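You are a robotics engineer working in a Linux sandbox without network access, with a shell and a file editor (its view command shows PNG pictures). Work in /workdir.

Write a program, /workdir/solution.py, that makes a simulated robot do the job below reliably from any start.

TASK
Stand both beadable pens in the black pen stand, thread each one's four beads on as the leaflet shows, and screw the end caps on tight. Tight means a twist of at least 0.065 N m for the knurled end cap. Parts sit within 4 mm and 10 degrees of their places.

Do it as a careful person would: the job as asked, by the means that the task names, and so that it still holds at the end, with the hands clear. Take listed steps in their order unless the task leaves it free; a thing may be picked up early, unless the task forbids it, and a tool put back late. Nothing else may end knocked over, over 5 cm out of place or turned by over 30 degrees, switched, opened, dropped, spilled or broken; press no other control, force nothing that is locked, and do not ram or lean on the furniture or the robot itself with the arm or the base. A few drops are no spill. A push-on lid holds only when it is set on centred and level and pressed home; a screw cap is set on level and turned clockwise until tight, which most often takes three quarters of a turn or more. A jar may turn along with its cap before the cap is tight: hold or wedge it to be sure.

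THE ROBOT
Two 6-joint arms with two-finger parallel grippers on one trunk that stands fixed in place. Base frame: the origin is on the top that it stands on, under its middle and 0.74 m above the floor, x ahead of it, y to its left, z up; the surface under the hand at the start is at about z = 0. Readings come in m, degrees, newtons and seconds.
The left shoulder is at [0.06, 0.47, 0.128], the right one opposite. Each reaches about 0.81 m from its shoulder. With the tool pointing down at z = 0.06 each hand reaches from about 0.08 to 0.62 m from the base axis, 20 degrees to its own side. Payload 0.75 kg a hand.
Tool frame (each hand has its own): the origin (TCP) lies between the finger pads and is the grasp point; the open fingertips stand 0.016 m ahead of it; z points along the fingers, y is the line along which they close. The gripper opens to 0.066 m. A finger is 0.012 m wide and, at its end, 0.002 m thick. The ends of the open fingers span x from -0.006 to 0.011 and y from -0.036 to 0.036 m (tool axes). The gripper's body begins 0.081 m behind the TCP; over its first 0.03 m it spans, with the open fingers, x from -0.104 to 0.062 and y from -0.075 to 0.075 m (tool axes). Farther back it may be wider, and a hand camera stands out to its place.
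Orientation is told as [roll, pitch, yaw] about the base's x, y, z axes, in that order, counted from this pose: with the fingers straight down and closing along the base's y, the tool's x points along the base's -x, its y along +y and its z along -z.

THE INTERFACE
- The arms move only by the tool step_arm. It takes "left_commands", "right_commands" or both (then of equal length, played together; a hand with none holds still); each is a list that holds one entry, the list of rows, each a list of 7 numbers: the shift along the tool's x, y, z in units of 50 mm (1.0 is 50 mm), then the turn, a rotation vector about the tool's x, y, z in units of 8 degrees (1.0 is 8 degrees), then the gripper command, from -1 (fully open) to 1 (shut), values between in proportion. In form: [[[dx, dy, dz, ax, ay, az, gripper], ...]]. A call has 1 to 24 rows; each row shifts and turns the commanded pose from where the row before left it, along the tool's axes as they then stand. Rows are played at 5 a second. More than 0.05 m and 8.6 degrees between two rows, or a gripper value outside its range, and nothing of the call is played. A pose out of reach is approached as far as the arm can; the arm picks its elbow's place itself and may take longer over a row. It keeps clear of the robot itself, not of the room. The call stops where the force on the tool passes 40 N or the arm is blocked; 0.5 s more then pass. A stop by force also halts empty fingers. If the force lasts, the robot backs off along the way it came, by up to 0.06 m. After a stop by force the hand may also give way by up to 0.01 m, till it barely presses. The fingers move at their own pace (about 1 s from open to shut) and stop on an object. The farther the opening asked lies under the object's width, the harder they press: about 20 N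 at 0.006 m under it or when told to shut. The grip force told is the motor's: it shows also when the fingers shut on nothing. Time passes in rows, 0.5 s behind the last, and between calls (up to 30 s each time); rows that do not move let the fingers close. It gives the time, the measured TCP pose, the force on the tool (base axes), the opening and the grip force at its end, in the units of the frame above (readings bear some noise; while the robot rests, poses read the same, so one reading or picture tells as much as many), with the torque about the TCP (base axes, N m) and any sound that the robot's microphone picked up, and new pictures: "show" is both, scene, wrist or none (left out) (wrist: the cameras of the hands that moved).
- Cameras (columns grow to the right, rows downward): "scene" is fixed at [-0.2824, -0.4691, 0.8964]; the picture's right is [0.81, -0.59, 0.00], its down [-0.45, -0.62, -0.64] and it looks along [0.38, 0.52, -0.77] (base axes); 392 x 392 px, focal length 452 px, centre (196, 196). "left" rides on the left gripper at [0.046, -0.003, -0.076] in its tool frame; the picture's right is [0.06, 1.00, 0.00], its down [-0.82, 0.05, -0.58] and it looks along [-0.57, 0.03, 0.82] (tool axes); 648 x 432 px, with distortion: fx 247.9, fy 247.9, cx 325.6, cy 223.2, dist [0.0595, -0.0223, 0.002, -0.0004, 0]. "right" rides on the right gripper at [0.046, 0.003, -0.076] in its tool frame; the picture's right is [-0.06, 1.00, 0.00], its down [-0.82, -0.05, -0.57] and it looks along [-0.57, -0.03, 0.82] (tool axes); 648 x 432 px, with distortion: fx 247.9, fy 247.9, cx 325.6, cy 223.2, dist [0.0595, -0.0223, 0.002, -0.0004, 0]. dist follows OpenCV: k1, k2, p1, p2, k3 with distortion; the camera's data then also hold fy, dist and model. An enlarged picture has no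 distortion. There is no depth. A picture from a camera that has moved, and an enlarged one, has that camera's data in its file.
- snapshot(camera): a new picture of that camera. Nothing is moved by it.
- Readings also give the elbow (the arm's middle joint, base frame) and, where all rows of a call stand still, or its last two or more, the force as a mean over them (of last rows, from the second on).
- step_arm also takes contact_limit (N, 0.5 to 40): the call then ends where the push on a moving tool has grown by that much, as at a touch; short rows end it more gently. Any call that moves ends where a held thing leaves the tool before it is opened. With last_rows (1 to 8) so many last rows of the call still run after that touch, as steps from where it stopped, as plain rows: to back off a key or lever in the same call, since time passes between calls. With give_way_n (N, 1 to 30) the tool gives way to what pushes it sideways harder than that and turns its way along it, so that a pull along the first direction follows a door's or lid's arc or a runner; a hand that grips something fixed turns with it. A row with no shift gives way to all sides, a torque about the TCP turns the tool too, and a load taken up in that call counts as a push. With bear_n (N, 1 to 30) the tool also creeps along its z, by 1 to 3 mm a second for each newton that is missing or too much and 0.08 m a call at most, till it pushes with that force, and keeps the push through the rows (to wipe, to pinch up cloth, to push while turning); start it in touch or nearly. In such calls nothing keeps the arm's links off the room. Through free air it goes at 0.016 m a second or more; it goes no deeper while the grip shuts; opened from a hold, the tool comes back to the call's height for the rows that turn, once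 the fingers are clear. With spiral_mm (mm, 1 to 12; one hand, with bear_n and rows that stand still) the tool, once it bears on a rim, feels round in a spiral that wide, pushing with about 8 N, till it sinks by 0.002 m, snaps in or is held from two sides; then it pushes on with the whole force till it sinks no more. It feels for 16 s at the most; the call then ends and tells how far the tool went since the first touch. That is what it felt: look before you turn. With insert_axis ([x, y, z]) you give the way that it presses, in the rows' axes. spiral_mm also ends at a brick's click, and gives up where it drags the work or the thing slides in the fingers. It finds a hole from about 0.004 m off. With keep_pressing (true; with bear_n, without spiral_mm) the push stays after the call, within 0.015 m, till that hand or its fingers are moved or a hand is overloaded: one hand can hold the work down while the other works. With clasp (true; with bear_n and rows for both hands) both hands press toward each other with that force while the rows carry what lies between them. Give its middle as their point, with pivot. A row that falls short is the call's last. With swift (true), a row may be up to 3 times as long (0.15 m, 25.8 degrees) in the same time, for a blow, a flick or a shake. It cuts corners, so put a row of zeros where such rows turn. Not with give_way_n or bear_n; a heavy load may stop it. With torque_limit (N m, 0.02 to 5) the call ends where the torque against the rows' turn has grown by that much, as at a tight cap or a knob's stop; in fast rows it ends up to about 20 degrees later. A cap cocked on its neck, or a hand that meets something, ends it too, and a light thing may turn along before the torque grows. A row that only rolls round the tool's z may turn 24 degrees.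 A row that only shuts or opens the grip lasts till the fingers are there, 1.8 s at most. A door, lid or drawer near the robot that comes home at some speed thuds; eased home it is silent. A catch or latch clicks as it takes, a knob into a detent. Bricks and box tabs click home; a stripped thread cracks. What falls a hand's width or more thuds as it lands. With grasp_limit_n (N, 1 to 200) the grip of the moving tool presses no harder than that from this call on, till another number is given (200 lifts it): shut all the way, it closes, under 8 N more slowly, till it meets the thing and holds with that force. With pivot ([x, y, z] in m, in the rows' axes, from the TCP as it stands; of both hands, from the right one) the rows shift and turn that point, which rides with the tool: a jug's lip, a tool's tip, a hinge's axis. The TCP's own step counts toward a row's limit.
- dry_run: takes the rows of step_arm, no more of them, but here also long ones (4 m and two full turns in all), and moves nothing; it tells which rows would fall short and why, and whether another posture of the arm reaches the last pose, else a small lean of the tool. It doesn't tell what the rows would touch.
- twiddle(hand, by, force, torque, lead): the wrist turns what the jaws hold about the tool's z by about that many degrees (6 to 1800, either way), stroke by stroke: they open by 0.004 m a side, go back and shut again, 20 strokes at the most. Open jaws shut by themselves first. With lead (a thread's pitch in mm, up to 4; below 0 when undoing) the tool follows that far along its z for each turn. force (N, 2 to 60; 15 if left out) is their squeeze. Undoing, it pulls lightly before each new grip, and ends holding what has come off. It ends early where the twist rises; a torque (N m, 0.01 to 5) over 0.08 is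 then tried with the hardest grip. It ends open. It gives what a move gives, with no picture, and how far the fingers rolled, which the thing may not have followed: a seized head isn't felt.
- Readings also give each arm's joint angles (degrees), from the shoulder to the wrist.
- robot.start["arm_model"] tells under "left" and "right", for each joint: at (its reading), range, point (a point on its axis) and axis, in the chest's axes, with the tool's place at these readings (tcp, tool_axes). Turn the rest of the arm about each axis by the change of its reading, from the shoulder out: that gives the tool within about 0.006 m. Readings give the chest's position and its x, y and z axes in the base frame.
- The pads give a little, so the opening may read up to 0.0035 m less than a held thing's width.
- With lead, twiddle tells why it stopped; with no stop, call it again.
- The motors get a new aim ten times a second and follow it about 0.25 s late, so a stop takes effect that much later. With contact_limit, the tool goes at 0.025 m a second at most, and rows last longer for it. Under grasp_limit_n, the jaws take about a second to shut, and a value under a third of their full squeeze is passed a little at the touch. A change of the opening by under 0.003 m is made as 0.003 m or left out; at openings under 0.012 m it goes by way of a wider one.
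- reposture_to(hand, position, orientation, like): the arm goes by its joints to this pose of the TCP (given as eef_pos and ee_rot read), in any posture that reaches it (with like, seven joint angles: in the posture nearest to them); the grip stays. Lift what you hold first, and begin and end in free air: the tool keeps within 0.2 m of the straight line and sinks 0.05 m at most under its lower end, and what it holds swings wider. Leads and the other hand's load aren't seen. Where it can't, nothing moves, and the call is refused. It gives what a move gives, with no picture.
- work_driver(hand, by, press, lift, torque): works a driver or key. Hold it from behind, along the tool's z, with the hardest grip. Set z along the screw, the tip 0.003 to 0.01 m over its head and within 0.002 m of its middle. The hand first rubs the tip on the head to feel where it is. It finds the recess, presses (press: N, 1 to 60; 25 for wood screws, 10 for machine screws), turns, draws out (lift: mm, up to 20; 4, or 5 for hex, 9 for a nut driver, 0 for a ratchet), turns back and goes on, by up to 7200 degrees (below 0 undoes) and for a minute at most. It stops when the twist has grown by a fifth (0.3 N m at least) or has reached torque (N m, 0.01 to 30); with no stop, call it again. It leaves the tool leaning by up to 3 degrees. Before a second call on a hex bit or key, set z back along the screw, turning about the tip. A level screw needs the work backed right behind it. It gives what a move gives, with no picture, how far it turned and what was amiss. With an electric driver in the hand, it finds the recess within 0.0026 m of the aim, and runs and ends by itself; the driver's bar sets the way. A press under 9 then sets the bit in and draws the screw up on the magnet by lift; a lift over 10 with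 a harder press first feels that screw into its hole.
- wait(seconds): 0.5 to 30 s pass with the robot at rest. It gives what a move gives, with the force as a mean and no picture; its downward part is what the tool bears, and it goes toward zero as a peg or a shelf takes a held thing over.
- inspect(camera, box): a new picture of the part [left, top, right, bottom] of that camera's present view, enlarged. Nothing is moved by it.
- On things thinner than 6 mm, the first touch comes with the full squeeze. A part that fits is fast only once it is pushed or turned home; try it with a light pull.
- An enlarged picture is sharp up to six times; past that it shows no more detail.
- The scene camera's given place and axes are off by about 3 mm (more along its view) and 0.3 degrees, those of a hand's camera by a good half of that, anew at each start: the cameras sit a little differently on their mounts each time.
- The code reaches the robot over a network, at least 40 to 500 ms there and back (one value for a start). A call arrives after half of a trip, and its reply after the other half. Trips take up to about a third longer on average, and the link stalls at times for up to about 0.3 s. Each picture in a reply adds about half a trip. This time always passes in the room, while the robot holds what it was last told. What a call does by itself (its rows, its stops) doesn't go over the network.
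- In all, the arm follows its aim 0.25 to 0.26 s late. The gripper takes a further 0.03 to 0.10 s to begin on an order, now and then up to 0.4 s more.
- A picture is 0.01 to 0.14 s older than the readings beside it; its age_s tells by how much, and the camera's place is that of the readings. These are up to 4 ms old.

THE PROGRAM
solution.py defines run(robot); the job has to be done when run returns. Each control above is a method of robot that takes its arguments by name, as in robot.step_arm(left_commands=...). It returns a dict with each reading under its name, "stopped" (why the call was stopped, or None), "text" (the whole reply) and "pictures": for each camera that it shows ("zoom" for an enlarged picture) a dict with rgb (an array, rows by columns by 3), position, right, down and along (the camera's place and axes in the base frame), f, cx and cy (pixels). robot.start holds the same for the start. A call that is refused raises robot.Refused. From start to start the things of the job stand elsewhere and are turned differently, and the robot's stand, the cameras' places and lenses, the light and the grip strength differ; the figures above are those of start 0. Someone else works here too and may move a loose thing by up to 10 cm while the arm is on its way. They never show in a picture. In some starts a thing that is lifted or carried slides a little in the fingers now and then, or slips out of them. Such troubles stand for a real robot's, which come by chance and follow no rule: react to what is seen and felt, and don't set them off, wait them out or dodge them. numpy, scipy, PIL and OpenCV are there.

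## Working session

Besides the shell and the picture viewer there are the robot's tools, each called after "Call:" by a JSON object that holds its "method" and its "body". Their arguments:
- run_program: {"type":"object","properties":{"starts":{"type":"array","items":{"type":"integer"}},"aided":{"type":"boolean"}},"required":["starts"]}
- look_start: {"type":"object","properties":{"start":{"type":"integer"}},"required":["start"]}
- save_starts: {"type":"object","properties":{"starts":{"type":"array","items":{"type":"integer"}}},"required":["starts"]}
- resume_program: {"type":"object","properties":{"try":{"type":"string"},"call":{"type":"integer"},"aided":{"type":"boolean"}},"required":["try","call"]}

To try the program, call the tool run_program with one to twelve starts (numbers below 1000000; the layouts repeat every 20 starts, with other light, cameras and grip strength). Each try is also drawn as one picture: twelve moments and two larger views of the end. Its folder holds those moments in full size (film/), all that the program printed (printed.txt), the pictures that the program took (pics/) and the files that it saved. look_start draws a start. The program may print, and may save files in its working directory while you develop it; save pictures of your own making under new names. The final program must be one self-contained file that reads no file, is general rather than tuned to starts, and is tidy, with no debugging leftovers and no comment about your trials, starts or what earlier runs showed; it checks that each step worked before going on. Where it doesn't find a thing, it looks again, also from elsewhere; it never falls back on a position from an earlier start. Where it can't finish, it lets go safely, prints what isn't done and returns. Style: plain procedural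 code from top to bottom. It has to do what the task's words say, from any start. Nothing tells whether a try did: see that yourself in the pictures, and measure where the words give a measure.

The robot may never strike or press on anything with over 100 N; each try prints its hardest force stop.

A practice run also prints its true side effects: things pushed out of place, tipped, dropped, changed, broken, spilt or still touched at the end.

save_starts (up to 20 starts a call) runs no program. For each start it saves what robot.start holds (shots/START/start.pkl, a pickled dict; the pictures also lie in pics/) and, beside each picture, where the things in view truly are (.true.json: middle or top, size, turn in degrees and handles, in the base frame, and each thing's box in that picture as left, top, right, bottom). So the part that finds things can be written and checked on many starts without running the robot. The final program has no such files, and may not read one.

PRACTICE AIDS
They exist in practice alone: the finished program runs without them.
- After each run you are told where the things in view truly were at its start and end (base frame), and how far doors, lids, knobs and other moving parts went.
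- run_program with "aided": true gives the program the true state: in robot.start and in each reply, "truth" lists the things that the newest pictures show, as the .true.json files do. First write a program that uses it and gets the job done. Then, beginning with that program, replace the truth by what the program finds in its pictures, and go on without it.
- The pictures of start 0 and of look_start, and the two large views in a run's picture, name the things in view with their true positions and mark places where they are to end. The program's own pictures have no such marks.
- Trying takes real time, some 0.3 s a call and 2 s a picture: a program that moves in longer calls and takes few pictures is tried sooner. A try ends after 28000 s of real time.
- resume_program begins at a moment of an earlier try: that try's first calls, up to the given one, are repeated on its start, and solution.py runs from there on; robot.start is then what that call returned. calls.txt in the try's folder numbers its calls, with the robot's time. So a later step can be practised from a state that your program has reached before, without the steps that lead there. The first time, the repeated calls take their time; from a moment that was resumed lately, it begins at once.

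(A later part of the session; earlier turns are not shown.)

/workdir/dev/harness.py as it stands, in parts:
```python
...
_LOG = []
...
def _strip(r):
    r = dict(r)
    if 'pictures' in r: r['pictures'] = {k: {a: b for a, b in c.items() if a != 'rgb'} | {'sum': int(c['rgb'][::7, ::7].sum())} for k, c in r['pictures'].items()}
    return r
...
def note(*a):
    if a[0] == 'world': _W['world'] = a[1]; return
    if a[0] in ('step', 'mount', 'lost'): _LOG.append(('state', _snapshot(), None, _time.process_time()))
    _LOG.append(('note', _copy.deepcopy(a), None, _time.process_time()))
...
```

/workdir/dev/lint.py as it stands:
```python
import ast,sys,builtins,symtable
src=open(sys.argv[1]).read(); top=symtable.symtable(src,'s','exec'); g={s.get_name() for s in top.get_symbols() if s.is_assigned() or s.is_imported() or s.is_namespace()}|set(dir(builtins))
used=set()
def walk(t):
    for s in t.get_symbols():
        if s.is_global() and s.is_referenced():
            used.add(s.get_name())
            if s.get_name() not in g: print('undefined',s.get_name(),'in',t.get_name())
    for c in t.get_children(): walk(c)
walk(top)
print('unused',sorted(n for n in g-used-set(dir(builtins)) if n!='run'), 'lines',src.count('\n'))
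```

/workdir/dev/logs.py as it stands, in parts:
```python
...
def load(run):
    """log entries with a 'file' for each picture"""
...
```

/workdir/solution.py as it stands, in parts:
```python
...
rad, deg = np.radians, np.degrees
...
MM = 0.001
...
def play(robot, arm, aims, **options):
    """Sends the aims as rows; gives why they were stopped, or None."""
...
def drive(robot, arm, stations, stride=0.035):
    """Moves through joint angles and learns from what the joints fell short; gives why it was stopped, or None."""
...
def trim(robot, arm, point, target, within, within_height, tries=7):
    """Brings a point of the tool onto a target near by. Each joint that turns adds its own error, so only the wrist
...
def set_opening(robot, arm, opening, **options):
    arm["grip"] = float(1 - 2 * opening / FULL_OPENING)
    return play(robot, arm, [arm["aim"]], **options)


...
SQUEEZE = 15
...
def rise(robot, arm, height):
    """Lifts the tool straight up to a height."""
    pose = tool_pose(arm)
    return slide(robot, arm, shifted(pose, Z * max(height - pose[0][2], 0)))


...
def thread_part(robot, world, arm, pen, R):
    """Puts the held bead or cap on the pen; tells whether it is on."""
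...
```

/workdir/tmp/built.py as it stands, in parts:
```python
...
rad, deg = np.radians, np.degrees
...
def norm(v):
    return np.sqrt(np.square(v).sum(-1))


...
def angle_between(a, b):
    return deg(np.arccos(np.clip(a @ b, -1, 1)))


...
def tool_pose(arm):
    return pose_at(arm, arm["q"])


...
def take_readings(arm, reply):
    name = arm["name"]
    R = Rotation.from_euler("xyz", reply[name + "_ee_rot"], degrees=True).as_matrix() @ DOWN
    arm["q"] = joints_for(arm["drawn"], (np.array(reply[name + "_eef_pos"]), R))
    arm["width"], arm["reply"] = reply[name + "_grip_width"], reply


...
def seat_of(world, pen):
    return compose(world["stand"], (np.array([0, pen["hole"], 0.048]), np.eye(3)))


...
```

```bash
cd /workdir/dev; for s in 0 1 3 4 5 7 8 12 9; do echo "== $s"; python3 - <<EOF
from logs import *
L=load('023_start$s')
for i,e in enumerate(L):
    if e[0]=='twiddle':
        t=e[2]['text'].split('\n')
        print(i,e[1]['hand'],'t%.0f'%e[2]['clock'],e[2]['stopped'],[l for l in t if 'roll' in l or 'twist' in l][:2], e[2][e[1]['hand']+'_eef_pos'],e[2][e[1]['hand']+'_moment'])
EOF
done
```

```text
== 0
831 left t773 None ['fingers rolled: 520.0'] [0.1196, -0.0369, 0.1497] [-0.04, 0.01, 0.02]
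833 left t844 the twist at the wrist rose to the torque asked for ['fingers rolled: 612.0', 'stopped: the twist at the wrist rose to the torque asked for'] [0.1192, -0.037, 0.1568] [-0.06, -0.01, 0.01]
1065 right t1189 None ['fingers rolled: 461.0'] [0.12, 0.0371, 0.1448] [-0.03, -0.02, -0.01]
1067 right t1258 None ['fingers rolled: 692.0'] [0.1218, 0.0353, 0.1422] [0.03, -0.02, 0.04]
1069 right t1325 the twist at the wrist rose to the torque asked for ['fingers rolled: 427.0', 'stopped: the twist at the wrist rose to the torque asked for'] [0.1244, 0.0363, 0.1374] [-0.03, -0.01, -0.01]
== 1
977 right t706 None ['fingers rolled: 720.0'] [0.2473, -0.0492, 0.1493] [0.04, 0.02, 0.04]
979 right t733 the twist at the wrist rose to the torque asked for ['fingers rolled: 341.0', 'stopped: the twist at the wrist rose to the torque asked for'] [0.2487, -0.0483, 0.1502] [0.01, 0.05, 0.0]
1086 left t828 the twist at the wrist rose to the torque asked for ['fingers rolled: 496.0', 'stopped: the twist at the wrist rose to the torque asked for'] [0.2434, 0.0288, 0.1599] [0.05, 0.0, 0.0]
== 3
960 right t911 None ['fingers rolled: 720.0'] [0.1476, -0.0831, 0.15] [0.01, 0.04, -0.01]
962 right t949 the twist at the wrist rose to the torque asked for ['fingers rolled: 396.0', 'stopped: the twist at the wrist rose to the torque asked for'] [0.1459, -0.0839, 0.148] [-0.07, 0.01, 0.02]
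1019 right t1049 None ['fingers rolled: 720.0'] [0.1608, -0.0026, 0.1475] [-0.06, 0.0, 0.05]
1021 right t1086 the twist at the wrist rose to the torque asked for ['fingers rolled: 365.0', 'stopped: the twist at the wrist rose to the torque asked for'] [0.1628, -0.0025, 0.148] [0.04, -0.02, 0.0]
== 4
925 right t741 None ['fingers rolled: 720.0'] [0.2613, -0.0728, 0.1571] [-0.05, 0.0, 0.03]
927 right t776 the twist at the wrist rose to the torque asked for ['fingers rolled: 398.0', 'stopped: the twist at the wrist rose to the torque asked for'] [0.2611, -0.0727, 0.152] [-0.02, 0.03, -0.03]
1036 right t919 None ['fingers rolled: 720.0'] [0.2502, 0.0061, 0.141] [0.04, -0.01, 0.05]
1038 right t965 None ['fingers rolled: 720.0'] [0.2461, 0.004, 0.131] [0.03, -0.01, 0.05]
1040 right t1032 None ['fingers rolled: 660.0'] [0.2488, 0.01, 0.137] [0.02, 0.0, 0.01]
1042 right t1087 None ['fingers rolled: 720.0'] [0.247, 0.0059, 0.1277] [0.01, 0.01, 0.02]
== 5
968 right t826 None ['fingers rolled: 720.0'] [0.2415, -0.0899, 0.1443] [-0.01, -0.02, 0.04]
970 right t853 the twist at the wrist rose to the torque asked for ['fingers rolled: 306.0', 'stopped: the twist at the wrist rose to the torque asked for'] [0.2414, -0.0923, 0.1429] [0.04, 0.02, 0.01]
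1194 right t1091 None ['fingers rolled: 720.0'] [0.224, -0.0094, 0.1547] [-0.02, 0.03, 0.01]
1196 right t1117 the twist at the wrist rose to the torque asked for ['fingers rolled: 243.0', 'stopped: the twist at the wrist rose to the torque asked for'] [0.2239, -0.0104, 0.153] [0.04, -0.02, -0.04]
== 7
1159 right t825 None ['fingers rolled: 720.0'] [0.1566, -0.0286, 0.1506] [-0.03, -0.01, 0.01]
1161 right t857 the twist at the wrist rose to the torque asked for ['fingers rolled: 155.0', 'stopped: the twist at the wrist rose to the torque asked for'] [0.1586, -0.0321, 0.1461] [-0.04, 0.0, -0.01]
1235 right t969 None ['fingers rolled: 643.0'] [0.1517, 0.0494, 0.1501] [0.04, -0.03, 0.02]
1237 right t1034 None ['fingers rolled: 191.0'] [0.1488, 0.0465, 0.1271] [0.05, -0.01, 0.05]
1239 right t1113 it turns too hard, or the strokes slip, at about 0.07 N m ['fingers rolled: 512.0'] [0.1524, 0.048, 0.1238] [-0.03, 0.0, -0.05]
== 8
988 right t788 None ['fingers rolled: 720.0'] [0.2295, -0.0461, 0.1581] [-0.01, -0.05, 0.03]
990 right t815 the twist at the wrist rose to the torque asked for ['fingers rolled: 305.0', 'stopped: the twist at the wrist rose to the torque asked for'] [0.2303, -0.0474, 0.1562] [-0.04, 0.01, 0.04]
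1196 left t1006 None ['fingers rolled: 720.0'] [0.2166, 0.0293, 0.1541] [-0.01, 0.02, 0.03]
1198 left t1041 the twist at the wrist rose to the torque asked for ['fingers rolled: 390.0', 'stopped: the twist at the wrist rose to the torque asked for'] [0.216, 0.0292, 0.1548] [-0.04, 0.01, -0.03]
== 12
926 right t705 None ['fingers rolled: 720.0'] [0.2186, -0.0495, 0.154] [-0.02, 0.01, 0.01]
928 right t741 the twist at the wrist rose to the torque asked for ['fingers rolled: 374.0', 'stopped: the twist at the wrist rose to the torque asked for'] [0.2193, -0.0496, 0.1522] [-0.04, 0.07, 0.03]
1023 left t863 None ['fingers rolled: 568.0'] [0.2198, 0.0479, 0.1457] [0.04, 0.03, 0.02]
1025 left t915 None ['fingers rolled: 720.0'] [0.2171, 0.045, 0.1489] [0.03, -0.03, 0.04]
1027 left t964 None ['fingers rolled: 720.0'] [0.2185, 0.0443, 0.1485] [0.05, -0.02, 0.01]
1029 left t998 the twist at the wrist rose to the torque asked for ['fingers rolled: 274.0', 'stopped: the twist at the wrist rose to the torque asked for'] [0.2189, 0.0448, 0.1518] [0.05, 0.01, -0.05]
== 9
1597 left t1138 None ['fingers rolled: 467.0'] [0.1738, -0.0306, 0.1613] [0.01, 0.01, 0.0]
1599 left t1204 None ['fingers rolled: 246.0'] [0.1763, -0.0324, 0.1415] [0.01, -0.01, 0.04]
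1601 left t1270 None ['fingers rolled: 720.0'] [0.1741, -0.0307, 0.1353] [-0.01, -0.04, 0.04]
1603 left t1343 None ['fingers rolled: 700.0'] [0.1761, -0.029, 0.1192] [-0.06, 0.02, 0.01]
```

```bash
cd /workdir/dev; ls ../runs/023_start4 | head; python3 - <<EOF
from logs import *
L=load('023_start4')
for i,e in enumerate(L):
    if e[0]=='twiddle':
        print(e[2]['text']); print(e[2].keys()); break
for e in L[::-1]:
    if e[2] and e[2].get('truth'):
        print(e[2]['truth']); break
EOF
```

```text
calls.txt
film
film.png
log.pkl
log2.pkl
pics
printed.txt
solution.py
clock: 740.7
left_eef_pos: [0.2649, 0.4703, 0.3125]
left_ee_rot: [-1.9, -2.2, 5.5]
left_force: [0.0, 0.1, 0.5]
left_mean force: [0.19, -0.11, -0.06]
left_moment: [0.01, -0.02, -0.01]
left_grip_width: 0.066
left_gripper_force: 0.0
left_joint angles: [-1.8, -28.1, 0.0, 100.4, 1.8, 105.4, 4.1]
left_elbow: [-0.029, 0.4671, 0.4209]
right_eef_pos: [0.2613, -0.0728, 0.1571]
right_ee_rot: [1.7, -3.7, 62.9]
right_force: [-0.3, -1.0, -0.1]
right_mean force: [-0.77, -1.31, -0.37]
right_moment: [-0.05, 0.0, 0.03]
right_grip_width: 0.0219
right_gripper_force: 0.1
right_joint angles: [62.3, 15.2, 0.0, 83.5, 1.7, 77.6, -1.0]
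right_elbow: [0.1229, -0.35, 0.4023]
chest position: [-0.0001, 0.0, 0.128]
chest axes: [[1.0, 0.0, 0.0], [0.0, 1.0, 0.0], [0.0, 0.0, 1.0]]
fingers rolled: 720.0
strokes: 6
dict_keys(['stopped', 'text', 'clock', 'left_eef_pos', 'left_ee_rot', 'left_force', 'left_mean force', 'left_moment', 'left_grip_width', 'left_gripper_force', 'left_joint angles', 'left_elbow', 'right_eef_pos', 'right_ee_rot', 'right_force', 'right_mean force', 'right_moment', 'right_grip_width', 'right_gripper_force', 'right_joint angles', 'right_elbow', 'chest position', 'chest axes', 'fingers rolled', 'strokes', 'truth', 'pictures'])
[{'name': 'black pen stand', 'centre': [0.264, -0.04, 0.024], 'size': [0.14, 0.056, 0.048], 'yaw': -83.0, 'tilt': 0, 'foot_top_z': [0.0, 0.048]}, {'name': 'pink beadable pen', 'centre': [0.259, -0.001, 0.076], 'size': [0.019, 0.019, 0.136], 'yaw': -83.0, 'tilt': 0, 'foot_top_z': [0.008, 0.144]}, {'name': 'purple round bead', 'centre': [0.259, -0.001, 0.089], 'size': [0.018, 0.018, 0.016], 'yaw': 63.0, 'tilt': 0, 'foot_top_z': [0.081, 0.097]}, {'name': 'gold spacer bead', 'centre': [0.259, -0.001, 0.101], 'size': [0.015, 0.015, 0.008], 'yaw': -31.0, 'tilt': 0, 'foot_top_z': [0.097, 0.105]}, {'name': 'white faceted bead', 'centre': [0.259, -0.001, 0.112], 'size': [0.018, 0.018, 0.014], 'yaw': 43.0, 'tilt': 0, 'foot_top_z': [0.105, 0.119]}, {'name': 'red round bead', 'centre': [0.259, -0.001, 0.127], 'size': [0.018, 0.018, 0.016], 'yaw': -103.0, 'tilt': 0, 'foot_top_z': [0.119, 0.135]}, {'name': 'teal beadable pen', 'centre': [0.268, -0.08, 0.076], 'size': [0.019, 0.019, 0.136], 'yaw': -173.0, 'tilt': 0, 'foot_top_z': [0.008, 0.144]}, {'name': 'blue round bead', 'centre': [0.268, -0.08, 0.089], 'size': [0.018, 0.018, 0.016], 'yaw': 82.0, 'tilt': 0, 'foot_top_z': [0.081, 0.097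]}, {'name': 'yellow faceted bead', 'centre': [0.268, -0.08, 0.104], 'size': [0.018, 0.018, 0.014], 'yaw': -161.0, 'tilt': 0, 'foot_top_z': [0.097, 0.111]}, {'name': 'silver spacer bead', 'centre': [0.268, -0.08, 0.115], 'size': [0.015, 0.015, 0.008], 'yaw': -146.0, 'tilt': 0, 'foot_top_z': [0.111, 0.119]}, {'name': 'green round bead', 'centre': [0.268, -0.08, 0.127], 'size': [0.018, 0.018, 0.016], 'yaw': -67.0, 'tilt': 0, 'foot_top_z': [0.119, 0.135]}, {'name': 'knurled end cap', 'centre': [0.268, -0.08, 0.142], 'size': [0.014, 0.014, 0.014], 'yaw': -113.0, 'tilt': 0, 'foot_top_z': [0.135, 0.149]}, {'name': 'knurled end cap', 'centre': [0.259, -0.001, 0.143], 'size': [0.014, 0.014, 0.014], 'yaw': 132.0, 'tilt': 0, 'foot_top_z': [0.136, 0.15]}, {'name': 'bead board', 'centre': [0.249, -0.246, 0.025], 'size': [0.16, 0.18, 0.05], 'yaw': -90.0, 'tilt': 0, 'foot_top_z': [0.0, 0.05]}, {'name': 'pink t-shirt', 'centre': [0.512, -0.511, 0.026], 'corners': [[0.401, -0.476, 0.005], [0.45, -0.59, 0.031], [0.611, -0.602, 0.007], [0.546, -0.401, 0.008]], 'top_z': 0.073, 'own_corners': [[0.53, -0.518, 0.001], [0.496, -0.46, 0.001], [0.474, -0.424, 0.005], [0.579, -0.584, 0.001]], 'lies_open': 0.24, 'neck': [0.511, -0.396, 0.001]}]
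```

```bash
cd /workdir/dev; python3 show.py 023_start4 930 1060 -,spot,trim,metal,examine; python3 show.py 023_start1 985 1100 -,spot,trim,metal,examine;  python3 show.py 023_start7 1165 1260 -,spot,trim,metal,examine
```

```text
932 c486 t779 sight cap moved (-0.5 -0.6 0.8) t1/az41->t0/az-4 score 86 share 0.83 cap
934 c486 t779 step cap pink
940 c490 t785 examined cap (136.9 -220.9 9.8) t93/az-172 hole 0.12
941 c490 t785 grasp cap cost 5.21 right (129.5 -221.9 17.9) yaw-172 p40 open 32
947 c495 t793 sight cap moved (-2.4 -0.4 -3.0) t93/az-172->t90/az-172 score 98 share 0.92 cap
958 c500 t799 closed cap False w13.2 (-1.1 0.2 12.3) lean-47 skew-3
961 c502 t800 sight cap moved (0.0 -0.2 -0.2) t90/az-170->t84/az-169 score 58 share 0.51 cap
962 c502 t800 load cap (-1.2 0.2 12.3) lean-41 skew1 w13.2
964 c502 t800 mount cap right None holds True
965 c502 t800 set down cap cost 1.10 (127.9 -204.3 17.9) yaw150 p-41
985 c516 t825 examined cap (119.3 -203.1 11.3) t0/az-90 hole 0.99
986 c516 t825 grasp cap cost 1.13 right (119.5 -202.6 22.3) yaw75 p-0 open 32
990 c519 t830 sight cap moved (1.9 1.4 -4.3) t0/az-90->t1/az123 score 49 share 0.72 cap
1001 c524 t836 closed cap False w13.2 (0.7 -0.7 15.0) lean0 skew1
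1004 c526 t838 sight cap moved (-0.2 0.5 -0.2) t1/az36->t1/az90 score 36 share 0.78 cap
1005 c526 t838 load cap (0.4 0.4 15.0) lean0 skew1 w13.2
1007 c526 t838 mount cap right yaw60 p-0 holds True
1015 c533 t848 pen pink n=3 (254.4 -0.2 49.1) t1/az99 share 0.55 moved (0.8 2.1 2.1)
1017 c534 t848 sight cap moved (-0.4 -0.8 -0.0) t1/az142->t1/az114 score 38 share 0.77 cap
1018 c534 t848 load cap (1.2 0.3 15.2) lean-1 skew1 w13.2
1021 c535 t850 lower (0.1 0.3 0.6) None w13.2 F[0.1, 0.3, 0.9]
1031 c539 t854 lower (0.1 0.5 0.0) None w13.2 F[1.3, 2.5, 0.1]
1035 c540 t855 lower (0.2 -0.2 -0.5) None w13.2 F[1.3, 1.3, 0.8]
1037 c541 t919 twiddle fingers rolled: 720.0
1039 c542 t965 twiddle fingers rolled: 720.0
1041 c543 t1032 twiddle fingers rolled: 660.0
1043 c544 t1087 twiddle fingers rolled: 720.0
1047 c547 t1090 sight cap moved (-3.0 -1.7 1.4) t1/az99->t0/az140 score 70 share 0.81 cap
cpu 58 pictures 161
986 c512 t736 step cap pink
987 c512 t736 grasp cap cost 0.79 left (155.6 173.9 22.7) yaw-90 p-0 open 32
992 c516 t745 sight cap moved (3.9 -3.3 1.2) t0/az-90->t1/az-86 score -12 share 0.00 cap
1028 c534 t760 examined cap (204.1 198.6 12.7) t0/az-90 hole 1.00
1029 c534 t760 grasp cap cost 0.59 left (204.1 198.1 23.7) yaw-90 p-0 open 32
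1034 c538 t768 sight cap moved (-0.5 -1.2 1.6) t0/az-90->t1/az29 score 67 share 0.50 cap
1045 c543 t774 closed cap False w13.1 (0.6 -0.7 10.9) lean1 skew1
1048 c545 t775 sight cap moved (-1.3 0.5 2.0) t0/az42->t3/az82 score 35 share 0.97 cap
1049 c545 t775 load cap (0.7 -1.3 9.9) lean4 skew0 w13.1
1051 c545 t775 mount cap left yaw-60 p-0 holds True
1059 c552 t783 pen pink n=3 (243.7 24.3 48.6) t0/az-67 share 0.74 moved (-0.1 -0.2 0.2)
1061 c553 t783 sight cap moved (0.5 0.2 -1.7) t5/az121->t0/az42 score 33 share 0.77 cap
1062 c553 t783 load cap (1.0 -0.8 10.9) lean-1 skew1 w13.1
1071 c557 t786 lower (0.5 0.3 -1.6) None w13.1 F[-0.9, 2.6, -1.7]
1075 c558 t788 lower (-0.9 0.9 -1.3) None w13.1 F[0.0, -1.5, 0.2]
1085 c562 t790 lower (-0.0 0.7 -1.2) None w13.1 F[0.3, -2.5, 1.2]
1086 t828 STOP twiddle the twist at the wrist rose to the torque asked for
1087 c563 t828 twiddle fingers rolled: 496.0 | stopped: the twist at the wrist rose to the torque asked for
1091 c566 t830 sight cap moved (-2.0 1.7 0.7) t0/az-67->t1/az140 score 74 share 0.83 cap
cpu 64 pictures 178
1166 c601 t860 sight cap moved (-0.9 -0.3 1.2) t0/az96->t1/az9 score 77 share 0.77 cap
1168 c601 t860 step cap pink
1169 c601 t860 grasp cap cost 0.56 left (246.7 99.1 19.3) yaw-75 p-0 open 32
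1175 c606 t870 sight cap moved (-1.2 1.6 -0.7) t0/az-90->t0/az106 score -4 share 0.00 cap
1186 c614 t878 grasp cap cost 2.29 right (94.6 -185.9 23.8) yaw90 p-0 open 32
1191 c618 t887 sight cap moved (0.6 -0.3 1.9) t0/az-90->t1/az93 score 60 share 0.77 cap
1204 c624 t893 closed cap False w12.7 (1.2 -0.1 12.1) lean1 skew1
1207 c626 t895 sight cap moved (-0.9 0.2 2.4) t1/az61->t2/az-90 score 32 share 0.90 cap
1208 c626 t895 load cap (0.6 0.9 10.7) lean4 skew0 w12.7
1210 c626 t895 mount cap right yaw-45 p-0 holds True
1218 c633 t904 pen pink n=3 (154.1 42.7 48.0) t0/az70 share 0.51 moved (0.2 1.4 0.6)
1220 c634 t904 sight cap moved (-1.1 -1.1 -1.7) t4/az127->t2/az99 score 34 share 0.84 cap
1221 c634 t904 load cap (0.9 -0.7 11.7) lean1 skew1 w12.7
1226 c636 t906 lower (0.1 -0.7 -0.1) None w12.7 F[-0.1, 2.0, 0.8]
1230 c637 t907 lower (-0.4 -0.2 0.9) None w12.7 F[1.0, 2.7, 1.9]
1234 c638 t908 lower (0.4 -0.1 -0.5) None w12.7 F[-0.1, 1.9, 0.9]
1236 c639 t969 twiddle fingers rolled: 643.0
1238 c640 t1034 twiddle fingers rolled: 191.0
1239 t1113 STOP twiddle it turns too hard, or the strokes slip, at about 0.07 N m
1240 c641 t1113 twiddle fingers rolled: 512.0
1244 c644 t1117 sight cap moved (-1.6 0.2 0.8) t0/az70->t1/az51 score 85 share 0.69 cap
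cpu 82 pictures 215
```

```bash
cd /workdir/dev; cat > an_tw.py <<'EOF'
from lib import *
import lib,sys
lib.note=lambda *a: None
from scipy.spatial.transform import Rotation
for run in sys.argv[1:]:
    L=load(run); print('==',run)
    world=None; last=None
    for i,e in enumerate(L):
        if e[0]=='state': world=pickle.loads(e[1])
        if e[0]=='twiddle':
            arm=[a for a in world['arms'] if a['name']==e[1]['hand']][0]; n=arm['name']
            for tag,r in ((('pre',last),) if L[i-1][1][0]!='twiddle' else ())+(('  ',e[2]),):
                take_readings(arm,r); p,R=tool_pose(arm)
                pens=[t for t in r.get('truth',[]) or [] if 'beadable' in t['name']]
                caps=[(t['centre'][2],t['yaw'],t['tilt']) for t in r.get('truth',[]) or [] if 'cap' in t['name'] and t['centre'][2]>0.1]
                seat=min((seat_of(world,pp)[0] for pp in world['pens']),key=lambda s:norm((s-p)[:2]))
                print(i,tag,n,'t%.0f'%r['clock'],'rel',(p-seat*[1,1,0])*1000,'tilt %.1f'%angle_between(R[:,2],-Z),'q',np.round(deg(arm['q'])),'F',r[n+'_force'],'w',r[n+'_grip_width'],r.get('fingers rolled'),r.get('strokes'),(r['stopped'] or '')[:20],caps)
        if e[2] and 'left_eef_pos' in e[2]: last=e[2]
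EOF
python3 an_tw.py 023_start{0,1,3,4,5,7,8,9,12}
```

```text
== 023_start0
831 pre left t713 rel [ -2.13  -1.86 156.45] tilt 0.2 q [-83.  33.  56.  -1.  91. 109.] F [0.5, -3.8, 5.7] w 0.0129 None None  [(0.144, -79.0, 0)]
831    left t773 rel [ -0.02  -0.16 150.68] tilt 1.5 q [-82.  33.  56.  -2.  92. 147.] F [-0.7, 4.1, -2.0] w 0.0223 520.0 8  [(0.143, 156.0, 0)]
833    left t844 rel [ -0.44  -0.21 157.76] tilt 2.0 q [-82.  34.  54.  -3.  94. -12.] F [0.1, 2.3, 0.1] w 0.0614 612.0 6 the twist at the wri [(0.142, -87.0, 0)]
1065 pre right t1120 rel [ -0.14   0.61 155.36] tilt 0.5 q [ 82.  33.  55.   3.  93. 146.] F [0.3, 3.4, 5.5] w 0.0131 None None  [(0.144, 20.0, 0)]
1065    right t1189 rel [ -4.56   0.88 140.95] tilt 1.5 q [ 82.  33.  57.   3.  91. 155.] F [1.4, 1.7, 0.4] w 0.0221 461.0 8  [(0.143, -7.0, 1)]
1067    right t1258 rel [ -2.74  -1.   138.22] tilt 2.0 q [ 82.  33.  57.   4.  91. 155.] F [-1.4, -4.0, -0.4] w 0.0458 692.0 7  [(0.142, -22.0, 0)]
1069    right t1325 rel [ -0.16  -0.05 133.4 ] tilt 2.5 q [81. 34. 57.  4. 91. 10.] F [0.8, 2.7, 0.8] w 0.0658 427.0 6 the twist at the wri [(0.142, -87.0, 0)]
== 023_start1
977 pre right t641 rel [ -0.33   1.1  154.77] tilt 0.6 q [67. 19. 78. -3. 80.  3.] F [0.5, 1.1, -0.1] w 0.0131 None None  [(0.144, 75.0, 0)]
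977    right t706 rel [ -1.32  -0.93 149.86] tilt 0.7 q [67. 19. 80. -3. 79.  1.] F [-0.5, -2.3, -1.7] w 0.0218 720.0 8  [(0.142, 13.0, 0)]
979    right t733 rel [  0.09  -0.04 150.73] tilt 1.0 q [ 67.  19.  79.  -3.  79. 102.] F [0.5, 0.9, 0.1] w 0.0224 341.0 4 the twist at the wri [(0.142, 73.0, 0)]
1086 pre left t790 rel [  1.85  -4.54 156.68] tilt 0.6 q [-65.  25.  67.  -5.  89.  -7.] F [0.3, -2.5, 1.2] w 0.0131 None None  [(0.144, 40.0, 1)]
1086    left t828 rel [ -0.34  -4.89 156.48] tilt 0.6 q [-65.  26.  67.  -5.  89. 129.] F [-0.1, -0.1, -0.1] w 0.0224 496.0 5 the twist at the wri [(0.143, -127.0, 0)]
== 023_start3
960 pre right t863 rel [  1.54   1.76 157.83] tilt 0.4 q [77.  9. 93.  1. 78.  2.] F [-0.2, 1.3, 0.4] w 0.0128 None None  [(0.146, 148.0, 0)]
960    right t911 rel [  0.37  -1.71 151.1 ] tilt 0.8 q [77.  8. 95.  1. 76. -0.] F [0.3, 1.5, 0.7] w 0.0224 720.0 6  [(0.143, 146.0, 0)]
962    right t949 rel [ -1.34  -2.48 149.09] tilt 1.5 q [77.  7. 96.  1. 75. 46.] F [0.4, 0.6, 0.9] w 0.0208 396.0 5 the twist at the wri [(0.142, 65.0, 0)]
1019 pre right t993 rel [  1.07   1.47 153.43] tilt 0.2 q [77. 25. 70.  0. 85.  2.] F [0.4, 2.4, 4.2] w 0.0124 None None  [(0.142, 65.0, 0), (0.144, 99.0, 0)]
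1019    right t1049 rel [ -1.45   0.31 149.04] tilt 0.2 q [ 78.  24.  71.   0.  84. -90.] F [-1.2, -1.8, -0.6] w 0.0212 720.0 6  [(0.142, 65.0, 0), (0.143, 103.0, 0)]
1021    right t1086 rel [  0.53   0.39 149.52] tilt 0.2 q [77. 25. 71.  0. 84. 73.] F [-1.6, -1.2, -0.9] w 0.0208 365.0 5 the twist at the wri [(0.142, 69.0, 0), (0.142, 50.0, 0)]
== 023_start4
925 pre right t692 rel [  0.82   1.58 160.77] tilt 0.6 q [63. 16. 82.  2. 79.  3.] F [0.2, 1.2, 0.6] w 0.0129 None None  [(0.146, -98.0, 1)]
925    right t741 rel [  0.05  -1.61 156.36] tilt 0.4 q [62. 15. 84.  2. 78. -1.] F [-0.3, -1.0, -0.1] w 0.0219 720.0 6  [(0.143, -93.0, 0)]
927    right t776 rel [ -0.23  -1.48 151.16] tilt 0.8 q [ 62.  15.  85.   2.  76. -23.] F [0.3, 0.1, -0.1] w 0.0222 398.0 5 the twist at the wri [(0.142, -117.0, 0)]
1036 pre right t855 rel [  1.26   2.57 160.76] tilt 0.6 q [67. 32. 56.  2. 89.  7.] F [1.3, 1.3, 0.8] w 0.0132 None None  [(0.142, -117.0, 0), (0.146, -90.0, 1)]
1036    right t919 rel [ -2.36  -2.3  140.91] tilt 1.6 q [ 68.  31.  61.   1.  86. -85.] F [-1.4, -2.3, 0.1] w 0.0417 720.0 6  [(0.142, -114.0, 0), (0.143, 131.0, 0)]
1038    right t965 rel [ -6.35  -4.38 130.99] tilt 1.9 q [68. 31. 64.  1. 83. 94.] F [-0.6, -2.9, -0.1] w 0.0462 720.0 5  [(0.142, -113.0, 0), (0.143, 132.0, 0)]
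1040    right t1032 rel [ -3.67   1.61 136.97] tilt 1.8 q [68. 32. 61.  1. 86. 34.] F [1.3, 0.4, -0.1] w 0.0261 660.0 8  [(0.142, -113.0, 0), (0.143, 132.0, 0)]
1042    right t1087 rel [ -5.4   -2.46 127.89] tilt 2.8 q [69. 32. 63.  0. 84. 33.] F [-0.3, -1.6, -0.8] w 0.0462 720.0 6  [(0.142, -113.0, 0), (0.143, 132.0, 0)]
== 023_start5
968 pre right t778 rel [ -0.46   2.56 157.06] tilt 0.5 q [66. 13. 87. -3. 80.  5.] F [-0.4, 0.2, 0.5] w 0.0129 None None  [(0.146, 90.0, 7)]
968    right t826 rel [ -0.24   1.57 148.44] tilt 0.5 q [66. 14. 88. -3. 79.  2.] F [0.7, 1.2, -1.0] w 0.0224 720.0 6  [(0.143, 86.0, 0)]
970    right t853 rel [ -0.38  -0.87 146.89] tilt 0.3 q [ 66.  13.  89.  -4.  78. 130.] F [-0.2, -0.9, 0.4] w 0.0205 306.0 4 the twist at the wri [(0.142, -146.0, 0)]
1194 pre right t1041 rel [  0.13   1.83 155.4 ] tilt 0.6 q [72. 26. 68. -4. 86. -5.] F [0.3, 2.6, 4.7] w 0.0129 None None  [(0.144, 143.0, 0), (0.142, -146.0, 0)]
1194    right t1091 rel [  1.95   3.26 159.49] tilt 0.3 q [72. 27. 66. -4. 87. -8.] F [0.4, 0.7, 0.3] w 0.022 720.0 6  [(0.143, 152.0, 0), (0.142, -146.0, 0)]
1196    right t1117 rel [  1.83   2.28 157.75] tilt 0.2 q [72. 27. 66. -4. 88. 56.] F [-0.1, -0.1, -0.3] w 0.0217 243.0 4 the twist at the wri [(0.142, -132.0, 0), (0.142, -146.0, 0)]
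== 023_start7
1159 pre right t767 rel [  1.69   0.6  152.14] tilt 0.4 q [77. 17. 81.  0. 81. -0.] F [-0.3, -0.9, 2.8] w 0.013 None None  [(0.144, -160.0, 0)]
1159    right t825 rel [  2.1    5.08 148.95] tilt 0.9 q [78. 19. 79.  0. 81. -3.] F [0.2, -0.3, 0.6] w 0.0219 720.0 7  [(0.142, 163.0, 0)]
1161    right t857 rel [  4.1    1.57 144.51] tilt 1.4 q [ 77.  19.  81.  -0.  81. -78.] F [-0.2, -0.1, 0.5] w 0.0216 155.0 4 the twist at the wri [(0.142, -6.0, 0)]
1235 pre right t908 rel [  1.74  -0.76 156.13] tilt 0.4 q [ 80.  35.  52.   0.  92. 122.] F [-0.1, 1.9, 0.9] w 0.0127 None None  [(0.142, -6.0, 0), (0.145, -23.0, 1)]
1235    right t969 rel [  0.34   3.   148.02] tilt 1.1 q [ 80.  36.  51.   1.  92. 149.] F [1.0, 4.3, -0.1] w 0.0624 643.0 5  [(0.142, -6.0, 0), (0.143, 61.0, 0)]
1237    right t1034 rel [ -2.53   0.02 125.1 ] tilt 1.6 q [80. 36. 56.  1. 88. 73.] F [0.0, -2.5, -1.4] w 0.0659 191.0 4  [(0.142, -6.0, 0), (0.143, 61.0, 0)]
1239    right t1113 rel [  1.02   1.52 121.75] tilt 1.9 q [  79.   36.   56.    2.   87. -129.] F [0.6, 0.7, 0.8] w 0.0632 512.0 6 it turns too hard, o [(0.142, -6.0, 0), (0.143, 61.0, 0)]
== 023_start8
988 pre right t720 rel [  0.95   0.87 155.73] tilt 0.8 q [69. 19. 78. -1. 83. -2.] F [1.3, 1.6, 5.4] w 0.0131 None None  [(0.144, -95.0, 1)]
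988    right t788 rel [  3.74   2.67 157.98] tilt 0.3 q [69. 20. 75. -1. 85. -5.] F [-0.8, -1.1, -0.5] w 0.0221 720.0 9  [(0.142, -149.0, 0)]
990    right t815 rel [  4.54   1.37 156.04] tilt 0.7 q [ 69.  20.  76.  -2.  85. 120.] F [0.6, 0.4, 0.5] w 0.0229 305.0 4 the twist at the wri [(0.142, -107.0, 0)]
1196 pre left t957 rel [ -1.36  -4.3  159.01] tilt 0.3 q [-70.  20.  75.  -2.  82.   3.] F [-0.8, 2.1, -0.4] w 0.0132 None None  [(0.146, -111.0, 0), (0.142, -107.0, 0)]
1196    left t1006 rel [  0.34  -3.48 151.85] tilt 0.1 q [-70.  20.  76.  -2.  81.   1.] F [0.2, -0.3, -0.2] w 0.0225 720.0 6  [(0.143, -93.0, 0), (0.142, -107.0, 0)]
1198    left t1041 rel [ -0.27  -3.57 152.57] tilt 0.5 q [-70.  21.  76.  -2.  81. -29.] F [-1.3, 1.6, -0.5] w 0.0209 390.0 5 the twist at the wri [(0.142, -115.0, 0), (0.142, -107.0, 0)]
== 023_start9
1597 pre left t1060 rel [ -2.87  -3.15 156.47] tilt 0.4 q [-77.  34.  53.  -2.  95. 115.] F [0.1, -1.1, 1.5] w 0.0131 None None  [(0.145, -5.0, 1)]
1597    left t1138 rel [ -2.48  -4.99 160.59] tilt 1.7 q [-77.  36.  49.  -1.  98. 154.] F [0.0, -1.0, 0.3] w 0.0658 467.0 4  [(0.143, -102.0, 0)]
1599    left t1204 rel [  0.11  -6.92 140.78] tilt 1.0 q [-76.  36.  53.  -2.  93. -29.] F [-0.1, 1.8, -0.6] w 0.0222 246.0 6  [(0.143, 113.0, 0)]
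1601    left t1270 rel [ -2.05  -5.26 134.59] tilt 1.1 q [-76.  35.  55.  -2.  92. 171.] F [-0.9, 1.6, -0.3] w 0.0656 720.0 5  [(0.143, 114.0, 0)]
1603    left t1343 rel [  0.03  -3.72 118.59] tilt 0.3 q [-76.  35.  60.  -2.  88. 160.] F [0.1, -0.3, -0.3] w 0.0659 700.0 5  [(0.143, 114.0, 0)]
== 023_start12
926 pre right t649 rel [ -0.51  -0.17 155.93] tilt 0.1 q [70. 20. 76. -1. 86. -6.] F [-0.4, 1.2, 1.0] w 0.0132 None None  [(0.144, 153.0, 0)]
926    right t705 rel [ -0.72   1.11 152.69] tilt 0.3 q [ 70.  20.  76.  -1.  86. -10.] F [-0.7, 0.0, -0.5] w 0.0217 720.0 7  [(0.142, 138.0, 0)]
928    right t741 rel [  0.01   1.01 150.89] tilt 0.3 q [70. 21. 76. -1. 86.  2.] F [0.2, 1.2, 0.4] w 0.0223 374.0 5 the twist at the wri [(0.142, 133.0, 0)]
1023 pre left t790 rel [  1.71  -8.42 155.57] tilt 0.3 q [-68.  21.  75.  -4.  86.   2.] F [1.2, -2.5, 0.7] w 0.0132 None None  [(0.145, -108.0, 1)]
1023    left t863 rel [  2.44  -2.27 142.09] tilt 0.6 q [-68.  20.  79.  -4.  82. -58.] F [-0.1, -0.6, 1.3] w 0.022 568.0 10  [(0.143, -121.0, 0)]
1025    left t915 rel [ -0.29  -5.27 145.25] tilt 0.5 q [-68.  20.  78.  -4.  83.  60.] F [0.7, -1.2, -0.5] w 0.0265 720.0 7  [(0.143, 176.0, 0)]
1027    left t964 rel [  1.09  -5.98 144.95] tilt 1.0 q [-68.  20.  78.  -3.  83.  57.] F [0.9, -1.3, 1.0] w 0.0251 720.0 6  [(0.143, 176.0, 0)]
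1029    left t998 rel [  1.53  -5.44 148.09] tilt 0.2 q [-68.  20.  77.  -4.  84. 109.] F [-0.6, 1.0, -0.5] w 0.0251 274.0 5 the twist at the wri [(0.143, 110.0, 0)]
```

```bash
cd /workdir/dev; cat build.sh lib.py ed.py; grep -n "twiddle" ../runs/023_start4/calls.txt | head; sed -n 535,545p ../runs/023_start4/calls.txt | cut -c1-200; python3 - <<EOF
from lib import *
L=load('023_start4')
w=pickle.loads([e[1] for e in L if e[0]=='state'][-1])
print(deg(w['arms'][0]['limits']).T)
for r in ('0','1','3','4','5','7','8','9','12'):
    L=load('023_start'+r)
    print(r,[(t['centre'][:2],t['yaw']) for e in L if e[0]=='twiddle' for t in e[2]['truth'] if 'stand' in t['name']])
    print(r,[(t['yaw']) for e in L if e[0]=='twiddle' for t in e[2]['truth'] if 'beadable' in t['name']])
EOF
```

```text
cd /workdir/dev; cat src/*.py $1 harness.py > ../solution.py; python3 lint.py ../solution.py
import glob, types, sys
from logs import *
src = ''.join(open(f).read() for f in sorted(glob.glob('/workdir/dev/src/*.py')))
open('/workdir/tmp/built.py', 'w').write(src)
exec(compile(src, '/workdir/tmp/built.py', 'exec'), globals())
def arms_of(L):
    robot = types.SimpleNamespace(start=L[0][2])
    return {n: new_arm(robot, n) for n in ('left', 'right')}
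def views_of(L, arms=None):
    """(index, last note, arm, picture entry) for each inspect, with the arms' readings kept up to date"""
    arms = arms or arms_of(L); tag = None
    for i, e in enumerate(L):
        if e[0] == 'note': tag = e[1]
        elif 'left_eef_pos' in e[2]:
            for a in arms.values(): take_readings(a, e[2])
        elif e[0] == 'inspect': yield i, tag, arms[e[1]['camera']], e[2]
def getview(arm, r): return view_of(arm, filled(r)['pictures']['zoom'])
def overlay(view, shape=None, pose=None, im=None, colour=(0, 255, 0), step=6, mask=False):
    im = (255 * (view['rgb'] / 255.) ** .8).astype(np.uint8) if im is None else im
    if mask: im[cv2.morphologyEx(view['hidden'], cv2.MORPH_GRADIENT, np.ones((2, 2))) > 0] = (255, 0, 255)
    if shape:
        for u in edges_of(view, shape, pose, step)[1]:
            if np.abs(u).max() < 2000: cv2.circle(im, tuple(np.round(u * 16).astype(int)), 12, colour, -1, cv2.LINE_AA, 4)
    return im
def sub(f,a,b,n=1):
    s=open('/workdir/dev/src/'+f).read(); assert s.count(a)>=1,(f,a); assert n!=1 or s.count(a)==1,(f,a,s.count(a)); open('/workdir/dev/src/'+f,'w').write(s.replace(a,b))
def cut(f,name,new=''):
    """replace a whole top-level function"""
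    import re
    s=open('/workdir/dev/src/'+f).read(); m=re.search(r'^def %s\(.*?(?=^\S|\Z)'%name,s[:],re.S|re.M)
    start=m.start(); m2=re.compile(r'\n\n\n(?=\S)|\n*\Z').search(s,start)
    s=s[:start]+new.strip('\n')+s[m2.start():] if new else s[:start-3]+s[m2.start():]
    open('/workdir/dev/src/'+f,'w').write(s)
482:482 740.7 s twiddle
483:483 776.0 s twiddle
541:541 919.3 s twiddle
542:542 964.9 s twiddle
543:543 1032.3 s twiddle
544:544 1086.8 s twiddle
535 850.0 s step_arm
536 851.0 s step_arm
537 852.0 s step_arm
538 853.0 s step_arm
539 853.9 s step_arm
540 854.8 s step_arm
541 919.3 s twiddle
542 964.9 s twiddle
543 1032.3 s twiddle
544 1086.8 s twiddle
545 1088.6 s step_arm
[[-175. -104.    2. -175. -105. -175.]
 [ 175.   70.  178.  175.  126.  175.]]
0 [([0.121, 0.001], -95.0), ([0.121, 0.001], -95.0), ([0.122, 0.001], -95.0), ([0.122, 0.001], -95.0), ([0.122, 0.001], -95.0)]
0 [176.0, -96.0, 176.0, -95.0, 175.0, -95.0, 175.0, -95.0, 175.0, -95.0]
1 [([0.248, -0.017], 94.0), ([0.248, -0.017], 94.0), ([0.248, -0.017], 94.0)]
1 [4.0, -89.0, 5.0, -87.0, 4.0, -87.0]
3 [([0.157, -0.042], -101.0), ([0.157, -0.042], -101.0), ([0.157, -0.042], -101.0), ([0.156, -0.042], -101.0)]
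3 [171.0, 76.0, 171.0, 76.0, 165.0, 76.0, 166.0, 79.0]
4 [([0.265, -0.04], -84.0), ([0.265, -0.04], -84.0), ([0.265, -0.04], -84.0), ([0.264, -0.04], -83.0), ([0.264, -0.04], -83.0), ([0.264, -0.04], -83.0)]
4 [-84.0, -177.0, -84.0, -177.0, -84.0, -175.0, -83.0, -173.0, -83.0, -173.0, -83.0, -173.0]
5 [([0.227, -0.051], -76.0), ([0.227, -0.051], -76.0), ([0.227, -0.051], -76.0), ([0.227, -0.051], -76.0)]
5 [-166.0, -80.0, -166.0, -80.0, -167.0, -80.0, -170.0, -80.0]
7 [([0.157, 0.002], -88.0), ([0.157, 0.002], -88.0), ([0.157, 0.002], -88.0), ([0.157, 0.002], -88.0), ([0.157, 0.002], -88.0)]
7 [-179.0, -91.0, -179.0, -88.0, -178.0, -88.0, -178.0, -88.0, -178.0, -88.0]
8 [([0.222, -0.006], -87.0), ([0.222, -0.006], -87.0), ([0.222, -0.006], -87.0), ([0.222, -0.006], -87.0)]
8 [-177.0, 2.0, -177.0, 2.0, -177.0, 2.0, -178.0, 2.0]
9 [([0.177, 0.004], -99.0), ([0.176, 0.004], -98.0), ([0.175, 0.004], -98.0), ([0.175, 0.004], -98.0)]
9 [171.0, -99.0, 172.0, -99.0, 172.0, -98.0, 172.0, -98.0]
12 [([0.215, -0.001], -94.0), ([0.215, -0.001], -94.0), ([0.214, 0.0], -95.0), ([0.214, 0.0], -95.0), ([0.214, 0.0], -95.0), ([0.214, -0.001], -95.0)]
12 [175.0, -98.0, 175.0, -98.0, 174.0, -98.0, 175.0, -98.0, 175.0, -98.0, 175.0, -98.0]
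```

```bash
cd /workdir/dev; cat > resume.py <<'EOF'
"""resume.py RUN INDEX EXP: builds a solution.py that goes on from the last snapshot at or before INDEX with EXP's resumed(robot, world, last_note)"""
from logs import *
import sys, base64, zlib, glob
run,index,exp=sys.argv[1],int(sys.argv[2]),sys.argv[3]
L=load(run)
k=max(i for i,e in enumerate(L) if e[0]=='state' and i<=index)
calls=sum(1 for e in L[:k] if e[2] and e[0]!='start')
start=dict(L[0][2]); start.pop('truth',None)
blob=base64.b64encode(zlib.compress(pickle.dumps((L[k][1],start,L[k+1][1])))).decode()
src=''.join(open(f).read() for f in sorted(glob.glob('src/*.py')))
src+='\n\n'+open(exp).read()+'''

def run(robot):
    import base64, zlib, pickle
    state, start, last = pickle.loads(zlib.decompress(base64.b64decode("%s")))
    for c in start["pictures"].values(): c["rgb"] = np.zeros((432, 648, 3), np.uint8)
    robot.start = start
    _LOG[0] = ("start", {}, _strip(start), 0.0)
    world = pickle.loads(state)
    note("world", world)
    note("step", "resumed")
    resumed(robot, world, last)
'''%blob+open('harness.py').read()
open('../solution.py','w').write(src)
print('resume try',run,'call',calls,L[k+1][1][:3])
EOF
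cat > exp_tw.py <<'EOF'
def _cap(r):
    return [(t['centre'][2], t['yaw'], t['tilt']) for t in r.get('truth') or [] if 'cap' in t['name'] and t['centre'][2] > 0.1] + [t['yaw'] for t in r.get('truth') or [] if 'stand' in t['name'] or 'pink bead' in t['name']]

def _say(tag, arm, base):
    r = arm['reply']; n = arm['name']; p, R = tool_pose(arm)
    print(tag, 't%.0f' % r['clock'], (p - base) * 1000, 'roll %.0f aim %.0f' % (deg(arm['q'][5]), deg(arm['aim'][5])), 'M', r[n + '_moment'], 'F', r[n + '_force'], 'w %.1f' % (arm['width'] * 1000), 'g', r[n + '_gripper_force'], r['stopped'], _cap(r))

def tighten(robot, arm):
    base = tool_pose(arm)[0]; home = arm['q'].copy()
    _say('start', arm, base)
    stops = 0
    for stroke in range(7):
        while arm['aim'][5] < rad(140):
            aims = [arm['aim'] + np.eye(6)[5] * rad(12) * k for k in (1, 2, 3)]
            aim = arm['aim']
            stopped = play(robot, arm, aims, torque_limit=0.09)
            _say('turn', arm, base)
            if stopped:
                print(arm['reply']['text'][:0], stopped)
                stops += 1
                break
        if stops > 2: break
        set_opening(robot, arm, 0.022)
        _say('opened', arm, base)
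        q = home.copy(); q[5] = rad(-140)
        drive(robot, arm, [q])
        _say('back', arm, base)
        trim(robot, arm, np.zeros(3), base, 0.7 * MM, 1.2 * MM)
        _say('trimmed', arm, base)
        set_opening(robot, arm, 0.0, grasp_limit_n=SQUEEZE)
        _say('shut', arm, base)
    set_opening(robot, arm, 0.03); arm['load'] = None
    rise(robot, arm, 0.2)
    return True

def resumed(robot, world, last):
    arm = [a for a in world['arms'] if a['name'] == last[2]][0]
    print(thread_part(robot, world, arm, world['pens'][0], last[3]))
EOF
python3 resume.py 023_start4 1007 exp_tw.py
```

```text
resume try 023_start4 call 526 ('mount', 'cap', 'right')
```

Call:
{"method": "resume_program", "body": {"try": "023_start4", "call": 526, "aided": true}}

```text
start 4: the program ran to its end; ended at 988 s after 92 calls; force stops 0; side effects: none; picture: runs/024_start4/film.png
truly, at the start (base frame, m): black pen stand middle [0.265, -0.04, 0.024], turned -84.0 degrees; pink beadable pen middle [0.308, 0.135, 0.078], turned -90.0 degrees; purple round bead middle [0.276, -0.216, 0.014], turned 7.0 degrees; gold spacer bead middle [0.344, 0.221, 0.004], turned -157.0 degrees; white faceted bead middle [0.299, -0.305, 0.013], turned -113.0 degrees; red round bead middle [0.292, 0.066, 0.014], turned -163.0 degrees; teal beadable pen middle [0.308, -0.245, 0.078], turned -90.0 degrees; blue round bead middle [0.244, 0.093, 0.014], turned 112.0 degrees; yellow faceted bead middle [0.163, 0.16, 0.013], turned 61.0 degrees; silver spacer bead middle [0.311, -0.198, 0.01], turned -104.0 degrees; green round bead middle [0.255, -0.286, 0.014], turned -68.0 degrees; knurled end cap middle [0.342, 0.043, 0.007], turned -139.0 degrees; knurled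 end cap middle [0.144, -0.221, 0.007], turned -82.0 degrees; beaded pens leaflet middle [0.505, -0.024, 0.133], turned -83.0 degrees; bead board middle [0.25, 0.135, 0.025], turned -90.0 degrees; bead board middle [0.25, -0.245, 0.025], turned -90.0 degrees
truly, at the end (base frame, m): black pen stand middle [0.265, -0.04, 0.024], turned -84.0 degrees; pink beadable pen middle [0.261, 0.0, 0.076], turned -84.0 degrees; purple round bead middle [0.262, 0.0, 0.089], turned 154.0 degrees; gold spacer bead middle [0.262, 0.0, 0.101], turned 82.0 degrees; white faceted bead middle [0.262, 0.0, 0.112], turned 34.0 degrees; red round bead middle [0.262, 0.0, 0.127], turned 77.0 degrees; teal beadable pen middle [0.269, -0.08, 0.076], turned -174.0 degrees; blue round bead middle [0.269, -0.08, 0.089], turned 82.0 degrees; yellow faceted bead middle [0.269, -0.08, 0.104], turned -161.0 degrees; silver spacer bead middle [0.269, -0.08, 0.115], turned -146.0 degrees; green round bead middle [0.269, -0.081, 0.127], turned -67.0 degrees; knurled end cap middle [0.269, -0.08, 0.142], turned -114.0 degrees; knurled end cap middle [0.261, 0.0, 0.142], turned -122.0 degrees; bead board middle [0.248, 0.139, 0.025], turned -90.0 degrees; beaded pens leaflet middle [0.505, -0.024, 0.133], turned -83.0 degrees; bead board middle [0.249, -0.246, 0.025], turned -90.0 degrees
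0.6   1.07] roll -140 aim -140 M [0.01, -0.02, -0.02] F [0.7, 3.0, -0.4] w 21.9 g 0.0 None [(0.142, -113.0, 0), (0.142, -117.0, 0), -84.0, -84.0]
shut t960 [-1.05 -2.11  1.49] roll -140 aim -140 M [0.04, 0.01, 0.0] F [0.7, 1.4, 0.1] w 13.2 g 12.9 None [(0.142, -113.0, 0), (0.142, -117.0, 0), -84.0, -84.0]
turn t962 [-1.54 -2.11  1.69] roll -105 aim -104 M [-0.02, 0.03, 0.03] F [1.5, 1.7, -0.4] w 13.2 g 11.9 None [(0.142, -113.0, 0), (0.142, -123.0, 0), -84.0, -90.0]
turn t963 [-1.84 -1.61  1.86] roll -69 aim -68 M [0.06, -0.03, 0.06] F [0.7, 1.2, 0.0] w 13.2 g 14.2 None [(0.142, -113.0, 0), (0.142, -125.0, 0), -84.0, -90.0]
turn t965 [-1.24 -2.31  1.89] roll -33 aim -32 M [-0.08, 0.03, 0.1] F [0.7, 2.1, -1.0] w 13.2 g 14.5 None [(0.142, -113.0, 0), (0.142, -126.0, 0), -84.0, -90.0]
turn t966 [-1.54 -2.51  2.  ] roll 3 aim 4 M [-0.05, 0.05, 0.14] F [0.6, 1.4, -0.6] w 13.2 g 13.4 None [(0.142, -113.0, 0), (0.142, -127.0, 0), -84.0, -91.0]
turn t968 [-3.99 -2.02  2.52] roll 40 aim 40 M [-0.06, 0.05, 0.04] F [0.1, 0.8, 1.0] w 0.0 g 24.4 stopped in row 3 (right hand): the held thing left the tool; the commanded pose is now the measured one [(0.142, -113.0, 0), (0.142, -121.0, 4), -84.0, -84.0]
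 stopped in row 3 (right hand): the held thing left the tool; the commanded pose is now the measured one
opened t969 [-4.2  -1.62  2.38] roll 40 aim 40 M [-0.06, 0.02, -0.02] F [1.2, 1.7, 0.3] w 21.9 g 0.0 None [(0.142, -113.0, 0), (0.142, -121.0, 0), -84.0, -84.0]
back t974 [-0.55  1.49  8.72] roll -140 aim -140 M [-0.02, 0.04, -0.04] F [-1.0, -1.2, -0.2] w 21.9 g 0.1 None [(0.142, -113.0, 0), (0.142, -121.0, 0), -84.0, -84.0]
trimmed t981 [-0.25 -1.3   1.78] roll -140 aim -140 M [-0.04, 0.0, 0.0] F [-0.4, 2.0, 0.4] w 21.9 g 0.1 None [(0.142, -113.0, 0), (0.142, -121.0, 0), -84.0, -84.0]
shut t982 [-0.65 -1.    3.07] roll -140 aim -140 M [0.09, 0.0, 0.04] F [-0.2, -0.6, -0.2] w 13.2 g 13.3 None [(0.142, -113.0, 0), (0.143, -121.0, 1), -84.0, -84.0]
turn t984 [ 1.32 -0.99  3.41] roll -105 aim -104 M [-0.01, -0.01, 0.02] F [1.2, 0.4, 1.0] w 12.9 g 12.6 None [(0.142, -113.0, 0), (0.143, -125.0, 1), -84.0, -87.0]
turn t985 [ 2.6  -1.29  3.69] roll -69 aim -69 M [-0.01, 0.02, 0.01] F [2.0, 2.6, 0.0] w 0.0 g 4.6 stopped in row 3 (right hand): the held thing left the tool; the commanded pose is now the measured one [(0.142, -113.0, 0), (0.142, -121.0, 3), -84.0, -84.0]
 stopped in row 3 (right hand): the held thing left the tool; the commanded pose is now the measured one
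True
```

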